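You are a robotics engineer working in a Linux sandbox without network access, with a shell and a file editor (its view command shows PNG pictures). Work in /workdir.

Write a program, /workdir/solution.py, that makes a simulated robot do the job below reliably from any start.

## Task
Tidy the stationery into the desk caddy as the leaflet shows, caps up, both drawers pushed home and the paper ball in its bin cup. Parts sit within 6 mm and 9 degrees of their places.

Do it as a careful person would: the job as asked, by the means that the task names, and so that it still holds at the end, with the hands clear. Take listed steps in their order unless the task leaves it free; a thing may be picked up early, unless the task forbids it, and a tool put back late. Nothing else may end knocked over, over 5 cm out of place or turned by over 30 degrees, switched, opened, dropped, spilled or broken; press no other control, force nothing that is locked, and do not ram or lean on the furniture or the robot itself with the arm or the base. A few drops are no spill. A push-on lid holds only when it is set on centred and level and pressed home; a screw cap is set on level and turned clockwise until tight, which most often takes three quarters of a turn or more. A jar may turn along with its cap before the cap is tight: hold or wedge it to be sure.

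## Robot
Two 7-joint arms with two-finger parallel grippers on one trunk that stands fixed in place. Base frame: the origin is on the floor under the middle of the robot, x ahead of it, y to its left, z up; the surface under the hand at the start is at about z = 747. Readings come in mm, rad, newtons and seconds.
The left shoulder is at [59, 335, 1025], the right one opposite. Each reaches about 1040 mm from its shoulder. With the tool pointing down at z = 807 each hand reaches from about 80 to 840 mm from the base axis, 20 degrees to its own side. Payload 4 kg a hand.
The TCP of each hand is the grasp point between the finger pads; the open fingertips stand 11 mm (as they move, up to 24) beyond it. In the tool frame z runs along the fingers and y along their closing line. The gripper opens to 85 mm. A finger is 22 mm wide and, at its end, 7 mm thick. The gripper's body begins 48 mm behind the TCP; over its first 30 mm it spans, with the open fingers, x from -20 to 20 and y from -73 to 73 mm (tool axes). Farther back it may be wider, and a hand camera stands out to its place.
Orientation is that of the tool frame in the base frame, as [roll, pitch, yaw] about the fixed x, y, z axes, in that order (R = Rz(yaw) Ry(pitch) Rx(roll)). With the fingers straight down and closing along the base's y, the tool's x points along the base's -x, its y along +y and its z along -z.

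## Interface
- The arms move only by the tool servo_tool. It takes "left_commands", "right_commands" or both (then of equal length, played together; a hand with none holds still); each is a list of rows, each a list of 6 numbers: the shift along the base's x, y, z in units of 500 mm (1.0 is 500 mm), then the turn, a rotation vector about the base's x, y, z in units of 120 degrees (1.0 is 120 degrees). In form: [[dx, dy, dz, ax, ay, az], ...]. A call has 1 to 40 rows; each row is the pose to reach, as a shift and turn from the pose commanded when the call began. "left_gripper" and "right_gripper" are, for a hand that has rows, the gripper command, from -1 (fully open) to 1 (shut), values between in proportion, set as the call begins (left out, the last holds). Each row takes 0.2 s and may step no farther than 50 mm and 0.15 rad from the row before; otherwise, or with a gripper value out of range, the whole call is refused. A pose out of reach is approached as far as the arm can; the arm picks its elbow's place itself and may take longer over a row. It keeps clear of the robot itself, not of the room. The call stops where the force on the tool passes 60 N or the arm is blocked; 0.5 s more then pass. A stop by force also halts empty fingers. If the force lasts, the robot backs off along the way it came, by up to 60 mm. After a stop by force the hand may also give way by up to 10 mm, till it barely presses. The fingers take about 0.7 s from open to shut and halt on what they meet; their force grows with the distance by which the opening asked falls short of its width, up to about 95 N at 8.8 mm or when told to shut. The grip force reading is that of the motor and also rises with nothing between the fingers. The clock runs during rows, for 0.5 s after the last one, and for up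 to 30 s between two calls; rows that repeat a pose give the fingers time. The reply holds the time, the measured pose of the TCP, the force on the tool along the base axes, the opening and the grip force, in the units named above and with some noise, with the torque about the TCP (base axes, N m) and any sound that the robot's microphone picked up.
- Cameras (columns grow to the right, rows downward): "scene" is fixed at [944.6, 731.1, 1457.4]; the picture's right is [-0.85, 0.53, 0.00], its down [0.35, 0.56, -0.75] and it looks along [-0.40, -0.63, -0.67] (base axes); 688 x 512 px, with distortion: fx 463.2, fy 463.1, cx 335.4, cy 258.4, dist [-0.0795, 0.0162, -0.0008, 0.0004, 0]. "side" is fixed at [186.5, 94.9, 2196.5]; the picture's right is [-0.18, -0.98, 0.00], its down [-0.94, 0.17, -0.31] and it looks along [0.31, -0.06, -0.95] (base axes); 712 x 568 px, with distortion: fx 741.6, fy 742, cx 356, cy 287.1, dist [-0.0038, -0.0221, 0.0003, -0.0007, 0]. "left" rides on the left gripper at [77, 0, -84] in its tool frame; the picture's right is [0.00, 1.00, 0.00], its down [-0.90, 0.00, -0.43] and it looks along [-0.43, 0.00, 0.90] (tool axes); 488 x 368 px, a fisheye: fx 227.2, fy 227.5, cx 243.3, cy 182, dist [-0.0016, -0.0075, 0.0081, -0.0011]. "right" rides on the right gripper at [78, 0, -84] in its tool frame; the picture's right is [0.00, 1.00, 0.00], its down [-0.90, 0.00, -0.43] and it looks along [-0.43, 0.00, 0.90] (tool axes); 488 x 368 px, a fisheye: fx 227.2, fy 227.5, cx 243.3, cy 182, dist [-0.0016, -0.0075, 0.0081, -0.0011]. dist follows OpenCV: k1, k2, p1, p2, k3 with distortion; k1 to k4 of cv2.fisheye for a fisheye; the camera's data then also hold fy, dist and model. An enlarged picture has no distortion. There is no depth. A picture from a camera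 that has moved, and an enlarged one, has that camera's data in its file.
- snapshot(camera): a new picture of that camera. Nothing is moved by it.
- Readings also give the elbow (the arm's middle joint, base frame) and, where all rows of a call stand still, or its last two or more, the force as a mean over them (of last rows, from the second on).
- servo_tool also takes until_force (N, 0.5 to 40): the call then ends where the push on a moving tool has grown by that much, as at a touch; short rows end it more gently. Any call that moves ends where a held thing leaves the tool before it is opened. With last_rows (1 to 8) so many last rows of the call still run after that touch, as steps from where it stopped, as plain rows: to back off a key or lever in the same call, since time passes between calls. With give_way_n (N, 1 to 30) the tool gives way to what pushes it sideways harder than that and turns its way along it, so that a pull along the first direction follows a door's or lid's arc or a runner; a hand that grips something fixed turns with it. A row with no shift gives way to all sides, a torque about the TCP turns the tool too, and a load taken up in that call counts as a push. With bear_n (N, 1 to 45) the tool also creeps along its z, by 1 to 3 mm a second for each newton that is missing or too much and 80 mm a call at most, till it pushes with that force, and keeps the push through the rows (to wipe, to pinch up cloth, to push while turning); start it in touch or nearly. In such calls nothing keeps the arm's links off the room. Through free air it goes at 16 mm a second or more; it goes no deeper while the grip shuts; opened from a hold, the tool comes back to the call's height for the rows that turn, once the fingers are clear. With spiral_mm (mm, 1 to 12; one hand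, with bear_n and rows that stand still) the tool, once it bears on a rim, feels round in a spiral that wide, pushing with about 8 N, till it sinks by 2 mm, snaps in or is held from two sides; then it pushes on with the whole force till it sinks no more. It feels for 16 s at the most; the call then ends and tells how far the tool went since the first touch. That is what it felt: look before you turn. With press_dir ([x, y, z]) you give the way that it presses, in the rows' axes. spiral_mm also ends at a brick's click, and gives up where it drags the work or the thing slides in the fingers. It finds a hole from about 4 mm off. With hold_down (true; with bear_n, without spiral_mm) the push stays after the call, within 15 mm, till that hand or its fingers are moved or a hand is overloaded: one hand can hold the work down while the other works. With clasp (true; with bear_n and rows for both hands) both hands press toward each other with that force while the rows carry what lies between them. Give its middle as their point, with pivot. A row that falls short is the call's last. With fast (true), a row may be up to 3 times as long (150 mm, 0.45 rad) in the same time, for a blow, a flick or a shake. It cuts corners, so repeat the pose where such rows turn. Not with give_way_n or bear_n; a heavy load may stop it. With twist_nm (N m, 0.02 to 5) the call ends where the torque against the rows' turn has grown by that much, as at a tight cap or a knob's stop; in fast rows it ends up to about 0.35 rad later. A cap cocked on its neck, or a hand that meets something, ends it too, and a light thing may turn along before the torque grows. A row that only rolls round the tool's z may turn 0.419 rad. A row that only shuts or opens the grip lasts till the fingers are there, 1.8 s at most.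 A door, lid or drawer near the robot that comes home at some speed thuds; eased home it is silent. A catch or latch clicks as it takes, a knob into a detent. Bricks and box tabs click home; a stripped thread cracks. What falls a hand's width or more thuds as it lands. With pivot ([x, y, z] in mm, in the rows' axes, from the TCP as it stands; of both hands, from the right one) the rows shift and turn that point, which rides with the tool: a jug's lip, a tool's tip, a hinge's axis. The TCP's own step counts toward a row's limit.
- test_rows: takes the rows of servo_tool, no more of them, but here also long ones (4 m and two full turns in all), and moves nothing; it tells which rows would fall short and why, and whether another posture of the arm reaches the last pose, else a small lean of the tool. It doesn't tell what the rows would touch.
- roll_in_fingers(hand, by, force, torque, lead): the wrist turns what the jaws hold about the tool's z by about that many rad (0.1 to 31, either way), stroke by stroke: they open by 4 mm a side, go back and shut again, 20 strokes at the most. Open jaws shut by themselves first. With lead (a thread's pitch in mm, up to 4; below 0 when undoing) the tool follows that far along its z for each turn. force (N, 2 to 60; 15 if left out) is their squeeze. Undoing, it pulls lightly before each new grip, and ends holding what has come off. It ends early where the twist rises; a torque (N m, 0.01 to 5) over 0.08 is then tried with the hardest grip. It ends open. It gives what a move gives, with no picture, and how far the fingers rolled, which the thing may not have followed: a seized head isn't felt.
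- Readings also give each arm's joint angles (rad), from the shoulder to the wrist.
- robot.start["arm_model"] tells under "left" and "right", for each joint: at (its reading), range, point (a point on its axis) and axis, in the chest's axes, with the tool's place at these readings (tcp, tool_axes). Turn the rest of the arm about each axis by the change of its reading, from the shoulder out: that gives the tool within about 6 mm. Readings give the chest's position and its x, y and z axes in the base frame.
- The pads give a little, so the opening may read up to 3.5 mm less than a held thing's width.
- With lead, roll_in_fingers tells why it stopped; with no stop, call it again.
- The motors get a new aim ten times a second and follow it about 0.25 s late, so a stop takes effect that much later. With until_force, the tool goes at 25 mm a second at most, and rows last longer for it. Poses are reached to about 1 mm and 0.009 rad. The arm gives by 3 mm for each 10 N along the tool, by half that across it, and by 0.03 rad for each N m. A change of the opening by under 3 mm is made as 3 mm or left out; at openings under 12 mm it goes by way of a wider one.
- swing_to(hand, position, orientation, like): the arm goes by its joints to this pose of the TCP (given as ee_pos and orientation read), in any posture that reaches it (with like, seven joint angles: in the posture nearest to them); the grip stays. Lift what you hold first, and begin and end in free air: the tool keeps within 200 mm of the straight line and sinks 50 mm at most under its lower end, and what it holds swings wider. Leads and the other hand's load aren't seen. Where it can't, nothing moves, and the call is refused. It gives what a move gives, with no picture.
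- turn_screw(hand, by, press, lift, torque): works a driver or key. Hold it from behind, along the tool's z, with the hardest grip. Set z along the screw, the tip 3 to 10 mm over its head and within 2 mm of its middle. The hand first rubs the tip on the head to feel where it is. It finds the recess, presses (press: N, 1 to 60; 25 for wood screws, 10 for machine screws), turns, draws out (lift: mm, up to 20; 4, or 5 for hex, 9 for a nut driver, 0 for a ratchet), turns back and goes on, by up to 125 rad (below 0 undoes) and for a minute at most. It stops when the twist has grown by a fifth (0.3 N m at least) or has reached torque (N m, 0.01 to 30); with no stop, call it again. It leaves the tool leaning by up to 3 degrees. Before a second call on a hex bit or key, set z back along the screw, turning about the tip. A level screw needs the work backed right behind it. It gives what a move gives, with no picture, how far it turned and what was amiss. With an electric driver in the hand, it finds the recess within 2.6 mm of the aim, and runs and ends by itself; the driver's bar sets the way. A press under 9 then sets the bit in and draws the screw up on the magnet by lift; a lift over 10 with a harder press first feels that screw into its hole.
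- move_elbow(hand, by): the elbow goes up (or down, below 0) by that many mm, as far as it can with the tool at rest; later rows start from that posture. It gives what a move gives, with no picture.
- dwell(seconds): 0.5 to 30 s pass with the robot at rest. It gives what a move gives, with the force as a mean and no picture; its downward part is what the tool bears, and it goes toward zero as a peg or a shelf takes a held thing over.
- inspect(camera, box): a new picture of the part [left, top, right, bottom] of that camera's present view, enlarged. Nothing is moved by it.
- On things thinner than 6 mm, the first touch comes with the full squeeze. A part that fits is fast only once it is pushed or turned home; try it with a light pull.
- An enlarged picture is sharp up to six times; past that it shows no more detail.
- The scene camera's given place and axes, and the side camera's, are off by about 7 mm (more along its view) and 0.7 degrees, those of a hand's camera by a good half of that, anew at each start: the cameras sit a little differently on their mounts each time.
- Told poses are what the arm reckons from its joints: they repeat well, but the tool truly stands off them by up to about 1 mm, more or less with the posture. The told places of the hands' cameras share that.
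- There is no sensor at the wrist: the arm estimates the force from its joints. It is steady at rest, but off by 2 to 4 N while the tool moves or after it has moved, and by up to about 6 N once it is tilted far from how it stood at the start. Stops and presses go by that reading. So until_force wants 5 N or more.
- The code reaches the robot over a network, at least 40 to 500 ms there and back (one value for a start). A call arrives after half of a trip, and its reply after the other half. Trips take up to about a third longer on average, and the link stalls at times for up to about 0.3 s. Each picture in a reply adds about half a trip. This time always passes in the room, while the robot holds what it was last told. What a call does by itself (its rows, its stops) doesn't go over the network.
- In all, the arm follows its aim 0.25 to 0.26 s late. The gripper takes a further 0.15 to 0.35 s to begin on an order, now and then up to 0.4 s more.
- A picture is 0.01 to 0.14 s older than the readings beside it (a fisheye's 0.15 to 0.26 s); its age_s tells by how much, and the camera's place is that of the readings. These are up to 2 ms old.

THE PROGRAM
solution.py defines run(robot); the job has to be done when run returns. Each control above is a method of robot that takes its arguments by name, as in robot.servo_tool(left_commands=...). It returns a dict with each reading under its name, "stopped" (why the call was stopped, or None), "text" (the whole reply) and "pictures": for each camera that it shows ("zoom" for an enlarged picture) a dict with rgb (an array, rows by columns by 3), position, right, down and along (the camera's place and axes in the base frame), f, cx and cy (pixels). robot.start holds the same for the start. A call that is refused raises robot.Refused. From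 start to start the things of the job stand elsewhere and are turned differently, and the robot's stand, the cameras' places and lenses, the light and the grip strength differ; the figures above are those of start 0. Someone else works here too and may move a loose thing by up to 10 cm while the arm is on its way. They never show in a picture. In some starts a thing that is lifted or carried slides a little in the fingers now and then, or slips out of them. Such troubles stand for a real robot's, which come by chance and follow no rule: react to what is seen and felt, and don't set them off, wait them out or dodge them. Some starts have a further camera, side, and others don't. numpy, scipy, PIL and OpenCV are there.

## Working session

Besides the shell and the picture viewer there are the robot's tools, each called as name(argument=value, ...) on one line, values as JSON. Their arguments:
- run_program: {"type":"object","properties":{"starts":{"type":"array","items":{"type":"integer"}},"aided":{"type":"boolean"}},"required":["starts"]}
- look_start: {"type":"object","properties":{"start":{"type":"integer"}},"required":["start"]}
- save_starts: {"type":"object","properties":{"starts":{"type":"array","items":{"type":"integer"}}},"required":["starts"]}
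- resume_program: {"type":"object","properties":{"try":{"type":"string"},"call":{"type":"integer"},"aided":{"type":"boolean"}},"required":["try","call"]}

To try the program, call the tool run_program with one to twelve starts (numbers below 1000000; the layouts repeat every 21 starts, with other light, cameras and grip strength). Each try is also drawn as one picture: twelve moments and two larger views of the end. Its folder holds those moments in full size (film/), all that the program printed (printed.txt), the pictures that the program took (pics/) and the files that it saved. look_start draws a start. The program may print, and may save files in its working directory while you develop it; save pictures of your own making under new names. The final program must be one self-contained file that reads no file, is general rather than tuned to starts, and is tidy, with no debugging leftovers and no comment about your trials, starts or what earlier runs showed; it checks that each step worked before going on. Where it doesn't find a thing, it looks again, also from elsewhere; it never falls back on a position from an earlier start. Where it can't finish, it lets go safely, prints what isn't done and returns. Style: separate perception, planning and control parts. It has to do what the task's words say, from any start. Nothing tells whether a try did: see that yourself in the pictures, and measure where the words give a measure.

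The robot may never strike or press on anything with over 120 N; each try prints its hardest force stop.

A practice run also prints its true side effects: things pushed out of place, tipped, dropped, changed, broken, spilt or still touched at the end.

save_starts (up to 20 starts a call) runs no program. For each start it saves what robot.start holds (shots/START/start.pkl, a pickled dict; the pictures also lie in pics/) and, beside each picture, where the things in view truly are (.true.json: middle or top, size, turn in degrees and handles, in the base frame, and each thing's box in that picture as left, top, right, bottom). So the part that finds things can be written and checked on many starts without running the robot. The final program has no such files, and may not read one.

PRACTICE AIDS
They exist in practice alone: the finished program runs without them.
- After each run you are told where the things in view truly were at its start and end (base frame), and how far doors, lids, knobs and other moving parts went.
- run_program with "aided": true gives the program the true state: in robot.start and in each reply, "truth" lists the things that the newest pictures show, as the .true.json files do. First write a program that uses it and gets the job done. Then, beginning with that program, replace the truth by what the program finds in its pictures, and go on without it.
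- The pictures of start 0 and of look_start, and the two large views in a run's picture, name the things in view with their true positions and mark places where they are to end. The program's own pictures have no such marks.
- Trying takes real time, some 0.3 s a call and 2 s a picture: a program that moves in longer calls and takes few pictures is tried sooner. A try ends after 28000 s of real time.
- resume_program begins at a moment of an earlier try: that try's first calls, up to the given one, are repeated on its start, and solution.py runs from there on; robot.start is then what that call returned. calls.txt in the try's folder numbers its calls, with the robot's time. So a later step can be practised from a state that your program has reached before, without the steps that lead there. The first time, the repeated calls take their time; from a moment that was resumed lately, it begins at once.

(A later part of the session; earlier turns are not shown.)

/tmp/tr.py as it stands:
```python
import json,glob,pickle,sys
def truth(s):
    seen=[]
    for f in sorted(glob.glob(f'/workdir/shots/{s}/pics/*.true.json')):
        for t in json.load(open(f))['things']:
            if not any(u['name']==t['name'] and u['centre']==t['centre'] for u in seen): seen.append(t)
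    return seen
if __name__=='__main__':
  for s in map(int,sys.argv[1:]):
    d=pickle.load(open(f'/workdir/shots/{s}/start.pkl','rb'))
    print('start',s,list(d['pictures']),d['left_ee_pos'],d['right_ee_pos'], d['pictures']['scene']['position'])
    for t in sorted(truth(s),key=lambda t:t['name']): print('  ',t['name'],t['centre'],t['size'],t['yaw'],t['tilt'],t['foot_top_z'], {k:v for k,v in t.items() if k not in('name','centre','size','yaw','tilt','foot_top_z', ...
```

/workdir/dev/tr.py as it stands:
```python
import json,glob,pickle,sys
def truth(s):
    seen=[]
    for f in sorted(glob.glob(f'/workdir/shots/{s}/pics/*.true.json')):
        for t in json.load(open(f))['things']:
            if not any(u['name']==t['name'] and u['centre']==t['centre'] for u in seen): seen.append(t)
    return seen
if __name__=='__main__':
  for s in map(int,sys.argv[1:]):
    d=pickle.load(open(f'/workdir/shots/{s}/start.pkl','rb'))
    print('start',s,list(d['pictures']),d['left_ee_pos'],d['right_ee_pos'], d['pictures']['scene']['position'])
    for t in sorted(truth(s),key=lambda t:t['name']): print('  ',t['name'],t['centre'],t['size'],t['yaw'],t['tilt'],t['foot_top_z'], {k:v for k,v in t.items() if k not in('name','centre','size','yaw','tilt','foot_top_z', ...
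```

```bash
cd /workdir && cat src/70_scout.py src/80_job.py
```

```text
# ======================================================================================
# The job
# ======================================================================================

class Scout:
    """Moves the hand cameras about to find the things and to keep the beliefs about them true."""

    SURE = 0.45     # the grade from which a thing counts as found
    THERE = 0.42    # the support from which a thing counts as being where it is expected
    SEARCH_ORDER = ("punch", "stapler", "memo block", "staple box", "paste stick", "green marker", "orange marker",
                    "black drawer", "tape", "grey drawer", "correction fluid", "paper ball")
    AREA = np.array([(300, -720), (980, 700)])

    def __init__(self, hands, mover, desk):
        self.hands, self.mover, self.desk = hands, mover, desk

    def look(self, points, sought, wish, sides=SIDES, distances=(230, 300, 400), staying=0.0):
        sides = [side for side in sides if not self.mover.holds(side)]
        return self.hands.zoom(self.mover.face(points, sought, wish, sides, distances, staying), points)

    def survey(self, height=480):
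        """Overlapping views of the desk from above."""
        views = []
        for side in (side for side in SIDES if not self.mover.holds(side)):
            arm = self.hands.arms[side]
            for x, y, tilt in ((480, 90, 15), (720, 90, 28), (720, 280, 28), (720, 470, 28), (480, 280, 15), (480, 470, 15)):
                axes = turn(EY, -np.radians(tilt)) @ np.diag([1.0, -1, -1])
                eye = np.array([x, arm.outward * y, self.desk.level + height])
                self.mover.go(side, [frame(axes, eye - axes @ arm.camera[:3, 3])])
                views.append(self.hands.picture(side, (144, 10, 344, 210), height + 20))
        return views

    def explore(self):
        """Finds the leaflet, the caddy and the parts, and how the cameras truly sit."""
        desk, tiles = self.desk, self.survey()
        for camera in self.hands.cameras.values():
            camera.white = np.median([view.image[::8, ::8] for view in tiles if view.camera is camera], (0, 1, 2))
        desk.leaflet = find_leaflet(tiles, desk.level) or Solids()
        self.find_caddy(tiles)
        self.calibrate()
        parts, grades = sorted(desk.parts, key=lambda part: self.SEARCH_ORDER.index(part.kind.name)), {}
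        for part in parts:
            part.scale = desk.caddy.scale
            for grades[part], part.pose in self.candidates(part, tiles, self.AREA, part.kind.ups[:1])[:1]:
                part.known = True
            dev_note('tiles', part, round(grades.get(part, 0), 2))  #DEV
        for part in parts:
            doubtful = grades.get(part, 0) < 0.6 or part.kind.name in self.SEARCH_ORDER[-2:]
            if doubtful and not (part.known and self.examine(part)):
                self.search(part, tiles, self.AREA)
        desk.fence()

    def find_caddy(self, tiles):
        desk, ranked = self.desk, []
        for pose in sightings(desk.caddy, tiles, desk.leaflet, *self.AREA, desk.level, [EZ])[:3]:
            guess = Thing(desk.caddy.kind, pose)
            views = [view for view in tiles if view.shows(guess.middle[None], desk.leaflet)[0]]
            fit([guess], views, {guess: doubt(10, (0.5, 0.5, 3), 0.03)} | fresh_errors(views, 2, 0.3),
                desk.leaflet, (8, 5, 3, 1.5))
            ranked.append((grade(guess, views, desk.leaflet), guess))
            fresh_errors(views)
        dev_note('caddy', None, [round(c[0], 2) for c in ranked])  #DEV
        if not ranked:
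            raise Setback("the caddy isn't to be seen")
        best = best_first(ranked)[0][1]
        desk.caddy.pose, desk.caddy.scale = best.pose, best.scale
        desk.caddy.known = desk.caddy.oriented = True

    def calibrate(self):
        """Measures the caddy, the desk's height and the cameras' mounts together, from widely differing views."""
        desk, caddy, views = self.desk, self.desk.caddy, []
        for side in SIDES[::-1]:
            own = []
            for distances in ((330, 400), (450, 520), (300, 360), (380, 480)):
                own.append(self.look(caddy.outside(), [caddy], unlike(own, caddy.middle), [side], distances, 9))
            self.mover.park(side, caddy.pose)
            views += own
        fit([caddy], views, {caddy: doubt(10, (0.5, 0.5, 2), 0.03)} | fresh_errors(views, 2, 0.3),
            desk.leaflet, (8, 5, 3, 1.5, 0.8))
        mounts = {camera: doubt(3, 0.45) for camera in self.hands.cameras.values()}
        fit([caddy], views, {caddy: doubt(3, (0.3, 0.3, 2), 0.01)} | mounts | fresh_errors(views),
            desk.leaflet, (5, 3, 1.5, 0.8, 0.5))
        desk.level = apply(caddy.pose, grid((-85, 85), (-65, 65), [0]) * caddy.scale)[:, 2].min()
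        dev_note('calibrated', caddy, round(support(caddy, views, desk.leaflet), 2), desk.level, [step_between(np.eye(4), c.pose) * [1, 1, 1, 57, 57, 57] for c in self.hands.cameras.values()])  #DEV
        dev_show('cal', [caddy], views, desk.leaflet)  #DEV

    def others(self, thing):
        """The solids that may hide a thing."""
        return self.desk.solids(thing, grow=0.5)

    def rank(self, thing, poses, views, reaches=(4, 2, 1, 0.5), measure=grade):
        """Each pose of a resting thing fitted to the views, with its grade, the best first."""
        others, ranked = self.others(thing), []
        for pose in poses:
            guess = Thing(thing.kind, pose, thing.scale)
            seen = views if len(views) < 5 else best_views(guess.middle, views, others, 4)
            tilt = 2.0 if guess.solids().bounds()[0][2] > self.desk.level + 3 else 0.2
            fit([guess], seen, {guess: doubt((5, 5, 0.7), (tilt, tilt, 6))}, others, reaches)
            ranked.append((measure(guess, seen, others), guess.pose))
        return best_first(ranked)

    def candidates(self, thing, views, area, ups, level=None):
        poses = sightings(thing, views, self.others(thing), *area, level or self.desk.level, ups)
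        return self.rank(thing, poses, views, (4, 2, 1.2))

    def examine(self, thing):
        """Looks closely at a resting thing, settles its pose and which way round it lies; gives whether it is there."""
        first = unlike([], thing.middle) if thing.oriented else along_axis(thing.broadside, 45)
        views = [self.look(thing.outside(8), [thing], first)]
        while True:
            views.append(self.look(thing.outside(8), [thing], unlike(views, thing.middle)))
            if thing.oriented:
                ranked = self.rank(thing, [thing.pose], views, measure=support)
            else:
                ranked = self.rank(thing, thing.nearby(), views)
                ranked = [ranked[0], *(entry for entry in ranked if likeness_gap(thing, entry[1], ranked[0][1])[1] > 90)]
            best, thing.pose = ranked[0]
            dev_note('examine', thing, thing.oriented, [round(c[0], 2) for c in ranked])  #DEV
            clear = best > self.SURE and all(other < best - 0.04 for other, _ in ranked[1:])
            if clear or len(views) == 4 or best < 0.6 * self.SURE:
                dev_show('examine', [thing], views, self.others(thing))  #DEV
                thing.known = thing.oriented = best > self.SURE
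                thing.strayed &= not thing.known
                return thing.known

    def search(self, thing, views, area):
        """Seeks a thing on any of its sides, on the desk and on the caddy, and examines the likeliest places."""
        desk, ups = self.desk, thing.kind.ups
        tries = [(area, ups[:1], None), (area, ups[1:], None)]
        if thing is not desk.caddy:
            top = np.clip(np.array(desk.caddy.solids().bounds())[:, :2], *area)
            tries += [(top, ups, desk.caddy.pose[2, 3] + height) for height in (TRAY, CADDY_TOP, FLOOR)]
        last, doubtful = thing.pose, []
        thing.known = thing.oriented = False
        for attempt in [*tries, None]:
            ranked = self.candidates(thing, views, *attempt)[:2] if attempt else best_first(doubtful)[:3]
            dev_note('search', None, thing.kind.name, [(round(c[0], 2), c[1][:3, 3].round()) for c in ranked])  #DEV
            for score, pose in ranked:
                if score > (self.SURE if attempt else 0.2):
                    thing.pose, thing.known = pose, True
                    if self.examine(thing):
                        return True
                    thing.pose = last
                elif attempt:
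                    doubtful.append((score, pose))
        return False

    def find(self, thing):
        """Finds a thing that isn't where it was thought to be: near there first, then anywhere."""
        if thing.strayed:
            place, reach = np.r_[thing.middle[:2], self.desk.level + 15], 100 + min(thing.radius, 60)
            points, views = place + reach * grid((-1, 0, 1), (-1, 0, 1), [0]), []
            for _ in range(2):
                views.append(self.look(points, [], from_above(unlike(views, place)), distances=(390, 450)))
            if self.search(thing, views, np.array([place[:2] - reach, place[:2] + reach])):
                return
        if not self.search(thing, self.survey(), self.AREA):
            thing.strayed = False
            raise Setback(f"the {thing.kind.name} isn't to be seen")

    def locate(self, thing):
        """Makes sure of a resting thing's pose, seeking it if it has gone."""
        if thing.known and not self.examine(thing):
            thing.lose()
        if not thing.known:
            self.find(thing)
        self.desk.follow_caddy()

    def glance(self, thing, side):
        """A resting thing's pose as one camera sees it from where it is; None if the thing isn't there."""
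        view = self.hands.zoom(side, thing.outside(6))
        score, pose = self.rank(thing, [thing.pose], [view], (3, 1.5, 0.8), support)[0]
        distance, angle = likeness_gap(thing, pose, thing.pose)
        dev_note('glance', thing, round(score, 2), round(distance, 1), round(angle, 1))  #DEV
        dev_show('glance', [Thing(thing.kind, pose, thing.scale)], [view], self.others(thing))  #DEV
        return pose if score > self.THERE and distance < 4 and angle < 6 else None

    def audit(self, part):
        """Checks those things round a part and round the caddy that the cameras can see from where they are."""
        desk = self.desk
        for thing in [desk.caddy, *desk.loose()]:
            near = min(np.linalg.norm(thing.middle - site.middle) for site in (part, desk.caddy)) < 260
            sides = [side for side in SIDES if self.mover.unseen(side, thing.outside(3), thing) < 0.3]
            if thing is not part and near and sides and all(self.glance(thing, side) is None for side in sides):
                self.locate(thing)

    def measure_held(self, watching=False, caddy=False):
        """Measures how the part sits in the hand: by its own camera and, if `watching`, by the other one too.

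        With `caddy`, the caddy is measured in the same views. Gives how far the part had slid (mm, degrees).
        """
        hands, desk, hold = self.hands, self.desk, self.mover.hold
        part, tool = hold.part, hands.pose(hold.side)
        things, points = ([part, desk.caddy], np.r_[part.outside(3), desk.mouth(part)]) if caddy else ([part], part.outside(8))
        views = [hands.zoom(hold.side, points)]
        if watching:
            views.append(self.look(points, [part], across_grip(tool, views[0].eye - points.mean(0)), staying=-0.4))

        def fitted(pose):
            part.pose = pose
            doubts = {part: doubt((3, 0.5, 3), (0.6, 4, 0.6), axes=tool[:3, :3])} | fresh_errors(views)
            if caddy:
                doubts[desk.caddy] = doubt((1.5, 1.5, 0.3), (0.05, 0.05, 0.5))
            fit(things, views, doubts, desk.solids(*things), (3, 1.5, 0.8, 0.5))
            return support(part, views, self.others(part)), part.pose

        expected = tool @ hold.inside
        score, pose = fitted(expected)
        if score < 0.6:
            part.pose = expected
            rivals = [(other - 0.08, guess) for other, guess in map(fitted, slips(part, tool, views)[:4])]
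            score, pose = fitted(best_first([(score, pose), *rivals])[0][1])
        hold.inside = inverse(tool) @ pose
        desk.follow_caddy()
        dev_note('held', part, round(score, 2), step_between(expected, pose) * [1, 1, 1, 57, 57, 57], caddy and round(support(desk.caddy, views, self.others(desk.caddy)), 2))  #DEV
        dev_show('held', things, views, desk.solids(*things))  #DEV
        if caddy and support(desk.caddy, views, self.others(desk.caddy)) < self.THERE:
            desk.caddy.lose()
            raise Setback("the caddy isn't where it was")
        return likeness_gap(part, expected, pose)

    def measure_drawer(self, drawer):
        """Measures a drawer in its bay together with the caddy."""
        desk, points = self.desk, self.desk.mouth(drawer)
        views = [self.look(points, [drawer], along_axis(desk.caddy.pose[:3, 0], 55))]
        views.append(self.look(points, [drawer], unlike(views, points.mean(0))))
        doubts = {drawer: doubt((0.6, 3, 0.4), (0.4, 0.3, 0.6), axes=desk.caddy.pose[:3, :3]),
                  desk.caddy: doubt((2, 2, 0.3), (0.05, 0.05, 1))} | fresh_errors(views)
        fit([drawer, desk.caddy], views, doubts, desk.solids(drawer, desk.caddy), (4, 2, 1, 0.5))
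        desk.follow_caddy()
        dev_note('drawer', drawer, np.round(desk.offset(drawer), 1), round(support(drawer, views, self.others(drawer)), 2))  #DEV
        dev_show('drawer', [drawer, desk.caddy], views, desk.solids(drawer, desk.caddy))  #DEV
def backed(tool, distance=BACK_OFF):
    return shifted(tool, -distance * tool[:3, 2])


class Tidier:
    """Puts the parts away one by one, checking each step and trying again after a setback."""

    TOUCH = 8.0    # N at which a careful move ends
    TRIES = 7

    def __init__(self, robot):
        self.hands, self.desk = Hands(robot), Desk()
        self.mover = Mover(self.hands, self.desk)
        self.scout = Scout(self.hands, self.mover, self.desk)
        self.planner = Planner(self.hands.arms, self.desk)

    def tidy(self):
        if not dev_resume(self):  #DEV
          self.scout.explore()  #DEV
        for part in self.desk.parts:
            if part.seated or dev_skip(part): continue  #DEV
            dev_checkpoint(self, part)  #DEV
            self.put_away(part)
        for side in SIDES:
            self.mover.park(side, self.desk.caddy.pose)

    def put_away(self, part):
        desk, scout = self.desk, self.scout
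        for _ in range(self.TRIES):
            try:
                for thing in [desk.caddy, *desk.parts]:
                    if thing.strayed:
                        scout.locate(thing)
                if self.mover.hold and self.mover.hold.part is not part:
                    self.set_aside(self.mover.hold.part)
                if not self.mover.hold:
                    scout.locate(part)
                    scout.audit(part)
                if self.mover.hold or not (desk.at_home(part) or desk.in_bay(part)):
                    self.clear_way(part)
                    self.bring(part, lambda: self.planner.seats(part))
                    if not part.kind.slides:
                        scout.locate(part)
                if desk.in_bay(part):
                    self.push_home(part)
                if desk.at_home(part):
                    dev_note('DONE', part, np.round(desk.offset(part), 1))  #DEV
                    part.seated = True
                    desk.follow_caddy()
                    return
                dev_note('NOT HOME', part, np.round(desk.offset(part), 1))  #DEV
            except Setback as setback:
                dev_note('SETBACK', part, str(setback))  #DEV

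    def clear_way(self, part):
        """Moves the loose parts aside that keep a part from its seat."""
        if not self.mover.hold:
            for other in self.planner.blockers(part):
                dev_note('blocker', other)  #DEV
                self.scout.locate(other)
                self.set_aside(other)

    def set_aside(self, part):
        self.bring(part, lambda: self.planner.rests(part, self.desk.obstacles(part) + self.desk.forecourt()))

    def bring(self, part, goals):
        """Takes a part to one of the stops that `goals` lists, by way of the desk if need be."""
        for _ in range(10):
            reaches, cost = self.planner.plan(part, goals(), self.mover.hold)
            dev_plan(part, reaches, cost)  #DEV
            if not reaches:
                raise Setback(f"no way to move the {part.kind.name}")
            if not self.mover.hold:
                self.take(part, reaches[0])
            elif self.put(reaches[0]) and len(reaches) == 1:
                return
        raise Setback(f"the {part.kind.name} won't come to its place")

    def take(self, part, reach):
        hands, mover, side = self.hands, self.mover, reach.side
        grip, rise = inverse(part.pose) @ reach.tool, reach.stop.lane[-1]
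        mover.rise(side)
        hands.grip(side, reach.width + 2 * GAP)
        mover.go(side, [backed(reach.tool), reach.tool, shifted(reach.tool, rise)])
        pose = self.scout.glance(part, side)
        if pose is None:
            raise Setback(f"the {part.kind.name} isn't where it was")
        part.pose, tool = pose, pose @ grip
        try:
            if mover.line(side, tool, 4, self.TOUCH, 1.5):
                raise Setback(f"the fingers met something at the {part.kind.name}")
            self.close(side, reach.width, part.kind.squeeze)
        except Setback:
            hands.grip(side, reach.width + 2 * GAP)
            mover.line(side, backed(tool))
            raise
        mover.hold = Hold(side, part, inverse(hands.pose(side)) @ part.pose, reach.width)
        mover.line(side, shifted(tool, rise), 10)
        self.scout.measure_held()

    def close(self, side, width, squeeze):
        """Closes the fingers on something of that width, no harder than it takes to hold it."""
        for short in (squeeze, squeeze + 3):
            self.hands.grip(side, width - short)
            if self.hands.pinch(side) > 3 * HOLDING:
                break
        if self.hands.pinch(side) < 2 * HOLDING or self.hands.width(side) > width + 4:
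            raise Setback("the fingers didn't close on the part as they should")

    def put(self, reach):
        """Carries the held part to a stop and lets go; gives False if it has slid so that the plan no longer fits."""
        mover, hold, stop = self.mover, self.mover.hold, reach.stop
        goal = reach.tool @ hold.inside
        in_caddy = inverse(self.desk.caddy.pose) @ goal
        mover.go(hold.side, [*(shifted(reach.tool, offset) for offset in stop.lane[::-1]), backed(reach.tool)])
        if slid(self.scout.measure_held(True, stop.out is not None)):
            return False
        if stop.out is None:
            mover.line(hold.side, shifted(goal, 4 * EZ) @ inverse(hold.inside), 4, self.TOUCH)
            mover.line(hold.side, shifted(goal, -0.5 * EZ) @ inverse(hold.inside), 1, self.TOUCH)
        elif not self.insert(in_caddy, stop):
            return False
        self.release()
        return True

    def insert(self, goal, stop):
        """Leads the held part to a pose in the caddy's frame under the eyes of both cameras, or draws it back."""
        mover, desk, hold = self.mover, self.desk, self.mover.hold
        part = hold.part
        depth = part.kind.depth * part.scale - stop.out

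        def advance(short, pace, force=self.TOUCH):
            target = shifted(desk.caddy.pose @ goal, short * desk.way(part))
            return mover.line(hold.side, target @ inverse(hold.inside), pace, force)

        def watch():
            """How far the part is short of its goal and beside its way, and whether it has slid."""
            slide = self.scout.measure_held(True, True)
            miss = part.pose[:3, 3] - (desk.caddy.pose @ goal)[:3, 3]
            dev_note('miss', None, round(miss @ desk.way(part) - depth, 1), step_between(desk.caddy.pose @ goal, part.pose) * [1, 1, 1, 57, 57, 57])  #DEV
            return miss @ desk.way(part), np.linalg.norm(np.cross(miss, desk.way(part))), slid(slide)

        if part.kind.slides:
            advance(depth + 14, 5)
            watch()
        for _ in range(5):
            advance(depth + 3, 4)
            _, beside, has_slid = watch()
            if has_slid:
                break
            if beside > 1.6:
                continue
            touched = advance(max(depth - 7, 0), 1.5)
            short, _, has_slid = watch()
            dev_note('entered' if short < depth - 3 else 'JAM', None, touched, round(short - depth, 1))  #DEV
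            if short < depth - 3:
                if short > 5:
                    advance(4, 4)
                advance(-0.5, 1)
                if depth < 15 or watch()[0] < max(4, depth - 35):
                    return True
                break
            advance(depth + 5, 5, None)
        advance(depth + 14, 6, None)
        return False

    def release(self):
        hands, mover, hold = self.hands, self.mover, self.mover.hold
        mover.hold = None
        hands.grip(hold.side, hold.width + 2 * GAP)
        mover.line(hold.side, backed(hands.pose(hold.side)), 8)

    def push_home(self, drawer):
        """Pushes a drawer in by its knob with the shut fingers, till it is seen to be at its stop."""
        mover, desk = self.mover, self.desk
        for past in (2.0, 3.0, 4.5):
            stroke, way = desk.offset(drawer)[0] + 12, desk.way(drawer)
            side, tool = self.planner.push(drawer, stroke)
            mover.rise(side)
            self.hands.grip(side, 0)
            mover.go(side, [shifted(tool, stroke * way), tool])
            if not mover.line(side, shifted(tool, 3 * way), 4, self.TOUCH):
                mover.line(side, shifted(tool, -past * way), 0.8, 1.5 * self.TOUCH)
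            out = (self.hands.pose(side) - tool)[:3, 3] @ way
            drawer.pose = desk.seat(drawer, max(out, 0))
            mover.line(side, shifted(tool, (out + 14) * way), 8)
            mover.rise(side)
            self.scout.measure_drawer(drawer)
            if desk.at_home(drawer) or not desk.in_bay(drawer):
                return


def slid(slide):
    return slide[0] > 3.5 or slide[1] > 5


def run(robot):
    Tidier(robot).tidy()
```

```bash
cd /workdir && cat dev/t_plan.py dev/hooks.py dev/build.py
```

```text
exec(open('/workdir/dev/sv.py').read())
from tr import truth
def world(n):
    T=truth(n); st=pickle.load(open(f'/workdir/shots/{n}/start.pkl','rb')); th,Z,s=true_things(T)
    d=Desk(); d.level=Z
    for t in [d.caddy]+d.parts:
        u=th.get(t.kind.name)
        if u is not None: t.pose,t.scale,t.known=u.pose,s,True
    f=f'/workdir/runs/011_start{n+42}/views.pkl'
    L=[t for t in (survey_truth(pickle.load(open(f,'rb'))) if os.path.exists(f) else T) if 'leaflet' in t['name']]
    if L:
        L=L[0]; R=turn(EZ,np.radians(L['yaw'])); w=L['size'][0]/2+20
        d.leaflet=block((-w,-10,-180),(w,340,4)).placed(frame(R@turn(EX,np.radians(60)),np.r_[L['centre'][:2],Z]-R[:,1]*L['size'][1]/2))
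    d.fence()
    return d,{h:Arm(h,st) for h in('left','right')}
def desc(r): return f"{r.side[0]}{np.degrees(np.arccos(-r.tool[2,2])):.0f}"
if __name__=='__main__':
  for n in map(int,sys.argv[1:]):
    d,arms=world(n); P=Planner(arms,d); line=f'{n}:'; t0=time.time()
    for p in d.parts:
        if not p.known: line+=f' {p.kind.name[:5]}?'; continue
        for b in P.blockers(p):
            R,c=P.plan(b,P.rests(b,d.obstacles(b)+d.forecourt())); line+=f' [{b.kind.name[:5]} {c:.1f}]'
            if R: b.pose=R[-1].stop.pose
        R,c=P.plan(p,P.seats(p))
        if c>3.4 or p.kind.slides: line+=f" {p.kind.name[:5]} {c:.1f} "+('>'.join(desc(r) for r in R)+f'/w{R[-1].width:.0f}' if R else '')+';'
        if p.kind.slides and R:
            try: P.push(p,R[-1].stop.out+12)
            except Setback: line+=' NOPUSH'
        p.pose=d.seat(p); p.seated=True
    print(line,f'({time.time()-t0:.0f}s)',flush=True)
# ---- development hooks ----
import pickle, time, os, builtins, traceback
np.set_printoptions(precision=2, suppress=True, linewidth=200)
cv2.setNumThreads(1)
_D = dict(f=None, calls=0, truth={}, shown=0, t0=time.time(), job=None, sim=0)
def log(*a):
    a = [str(x).replace('np.float64', '').replace('array', '') for x in a]
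    if _D['f'] is None: _D['f'] = open('log.txt', 'w')
    builtins.print(f"{_D['calls']:4d} {_D['sim']:6.0f}", *a, file=_D['f'], flush=True)
def dev_reply(hands, control, args):
    _D['calls'] += 1; r = hands.reading; _D['sim'] = r['time_s']
    side = args.get('hand') or next((s for s in SIDES if s + '_commands' in args), None)
    if side is None: return
    if 'hand' in args:
        log('   swing', side[0], np.array(r[side + '_ee_pos']), 'qerr', round(np.abs(hands.joints(side) - args['like']).max(), 2), 'perr', round(np.linalg.norm(np.subtract(args['position'], r[side + '_ee_pos'])), 1), r[side + '_finger_force'], r['stopped'] or '')
    else:
        rows = args[side + '_commands']
        log('   line ', side[0], len(rows), np.array(rows[-1][:3]) * 500, np.array(r[side + '_ee_pos']), 'F', r[side + '_wrist_force'], 'w', r[side + '_gripper_width'], r[side + '_finger_force'],
            round(42.5 * (1 - args[side + '_gripper']), 1) if side + '_gripper' in args else '', r['stopped'] or '')
    for key in r:
        if 'sound' in key or 'heard' in key: log('   SOUND', key, r[key])
_NAMES = {'desk caddy': 'caddy', 'pocket punch': 'punch', 'pocket stapler': 'stapler', 'sticky tape': 'tape', 'clip drawer': 'drawer', 'board marker': 'marker'}
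def dev_refused(hands, args, why):
    log('REFUSED', why, args.get('hand'), args.get('position'), np.array(args.get('like', [])), {s: hands.joints(s) for s in SIDES})
def dev_picture(reply):
    _D['calls'] += 1
    if reply.get('truth'): _D['now'] = reply['truth']
    for t in reply.get('truth') or []: _D['truth'].setdefault(_NAMES.get(t['name'], t['name']), []).append(t)
def dev_error(thing):
    name = thing.kind.name.split()[-1] if thing.kind.name.split()[-1] in ('drawer', 'marker') else thing.kind.name
    T = [t for t in _D.get('now', []) if _NAMES.get(t['name'], t['name']) == name] or _D['truth'].get(name, [])[-4:]
    if not T: return ''
    low, high = thing.shape.solids.bounds(); c = apply(thing.pose, [(low + high) / 2 * thing.scale])[0]
    t = min(T, key=lambda t: np.linalg.norm(c - t['centre']))
    yaw = np.degrees(np.arctan2(thing.pose[1, 0], thing.pose[0, 0]))
    return f"| err {c - t['centre']} dyaw {(yaw - t['yaw'] + 180) % 360 - 180:.0f} tilt {t['tilt']}" + (f" s {thing.scale:.4f}/{t['size'][0] / 263.5:.3f} foot {t['foot_top_z'][0]}" if name == 'caddy' else '')
def dev_note(tag, thing, *a):
    log(tag, thing.kind.name if thing else '', *a, dev_error(thing) if thing else '')
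def dev_plan(part, reaches, cost):
    log('plan', part.kind.name, round(cost, 1), ' > '.join(f"{r.side[0]}{np.degrees(np.arccos(-r.tool[2, 2])):.0f}/w{r.width:.0f}@{r.tool[:3, 3].round()}" + (f'out{r.stop.out}' if r.stop.out is not None else '') for r in reaches or []), f"rt {time.time() - _D['t0']:.0f}")
def dev_draw(view, things, others):
    im = view.image[:, :, ::-1].copy()
    im = (255 * (im / np.percentile(im, 99.5)).clip(0, 1) ** 0.7).astype(np.uint8)
    for t in things:
        m = Match(t, view, sum((u.solids(1.0) for u in things if u is not t), others), 3)
        if not len(m.points): continue
        near = (m.strength * np.exp(-0.5 * (m.offsets / np.maximum(1, t.shape.slack * m.fineness)[:, None]) ** 2)).max(1)
        for p, n in zip(m.pixels, near): cv2.circle(im, tuple(int(round(x * 16)) for x in p), 14, (0, 255, 0) if n > 0.4 else (0, 0, 255), -1, cv2.LINE_AA, 4)
    return cv2.resize(im, (488, 488))
def dev_show(tag, things, views, others):
    ims = [dev_draw(v, things, others) for v in views]
    while len(ims) > 4 and len(ims) % 4: ims.append(0 * ims[0])
    cv2.imwrite(f"v{_D['calls']:04d}_{tag}.jpg", np.vstack([np.hstack(ims[i:i + 4]) for i in range(0, len(ims), 4)]), [cv2.IMWRITE_JPEG_QUALITY, 88])
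def dev_skip(part): return part.kind.name not in CONFIG.get('only', [part.kind.name])
def dev_checkpoint(job, part):
    d = job.desk
    st = dict(things=[(t.pose, t.scale, t.known, t.seated, t.oriented) for t in [d.caddy] + d.parts], level=d.level, ground=d.ground, calls=_D['calls'],
              leaflet=(d.leaflet.poses, d.leaflet.halves, d.leaflet.rounds), cams={s: (c.pose, c.white) for s, c in job.hands.cameras.items()},
              pictures={s: {k: (v if k != 'rgb' else v[:, :, :1] * 0) for k, v in job.hands.lenses[s].items()} for s in SIDES},
              start={k: v for k, v in _D['start'].items() if k not in ('pictures', 'text', 'truth')})
    pickle.dump(st, open(f"state{_D['calls']:04d}.pkl", 'wb')); log('CHECKPOINT', part.kind.name, f"rt {time.time() - _D['t0']:.0f} cpu {time.process_time():.0f}")
def dev_resume(job):
    st = _D.get('state')
    if not st: return False
    d = job.desk
    for t, v in zip([d.caddy] + d.parts, st['things']): t.pose, t.scale, t.known, t.seated, t.oriented = v
    d.level, d.ground, d.leaflet = st['level'], st['ground'], Solids(*st['leaflet']); d.fence()
    for s, c in job.hands.cameras.items(): c.pose, c.white = st['cams'][s]
    job.hands.reading = _D['reading']; job.hands.aims = {s: job.hands.pose(s) for s in SIDES}; _D['calls'] = st['calls']
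    return True
_run = run
def run(robot):
    _D['start'] = robot.start
    if robot.start['time_s'] > 0 and CONFIG.get('state'):
        st = _D['state'] = pickle.load(open(CONFIG['state'], 'rb')); _D['reading'] = robot.start
        class Proxy:
            start = dict(st['start'], pictures=st['pictures'])
            def __getattr__(self, name): return getattr(_D['robot'], name)
        _D['robot'] = robot; _D['start'] = Proxy.start; robot = Proxy()
    try: CONFIG.get('main', _run)(robot)
    except Exception: log(traceback.format_exc()); builtins.print(traceback.format_exc()[-600:])
    log('END', f"rt {time.time() - _D['t0']:.0f} cpu {time.process_time():.0f}")
"""build.py final | build.py [key=python-value ...]"""
import sys,glob,re
src='\n\n'.join(open(p).read() for p in sorted(glob.glob('/workdir/src/*.py')))
if sys.argv[1:]==['final']:
    src=''.join(l for l in src.splitlines(True) if '#DEV' not in l)
else:
    cfg={k:v for k,v in (a.split('=',1) for a in sys.argv[1:])}
    extra=open(cfg.pop('extra')).read() if 'extra' in cfg else ''
    if 'only' in cfg: cfg['only']=cfg['only'].split(',')
    src+='\n\nCONFIG = '+repr(cfg)+'\n'+open('/workdir/dev/hooks.py').read()+extra
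compile(src,'solution.py','exec'); open('/workdir/solution.py','w').write(src); print(len(src.splitlines()),'lines')
```

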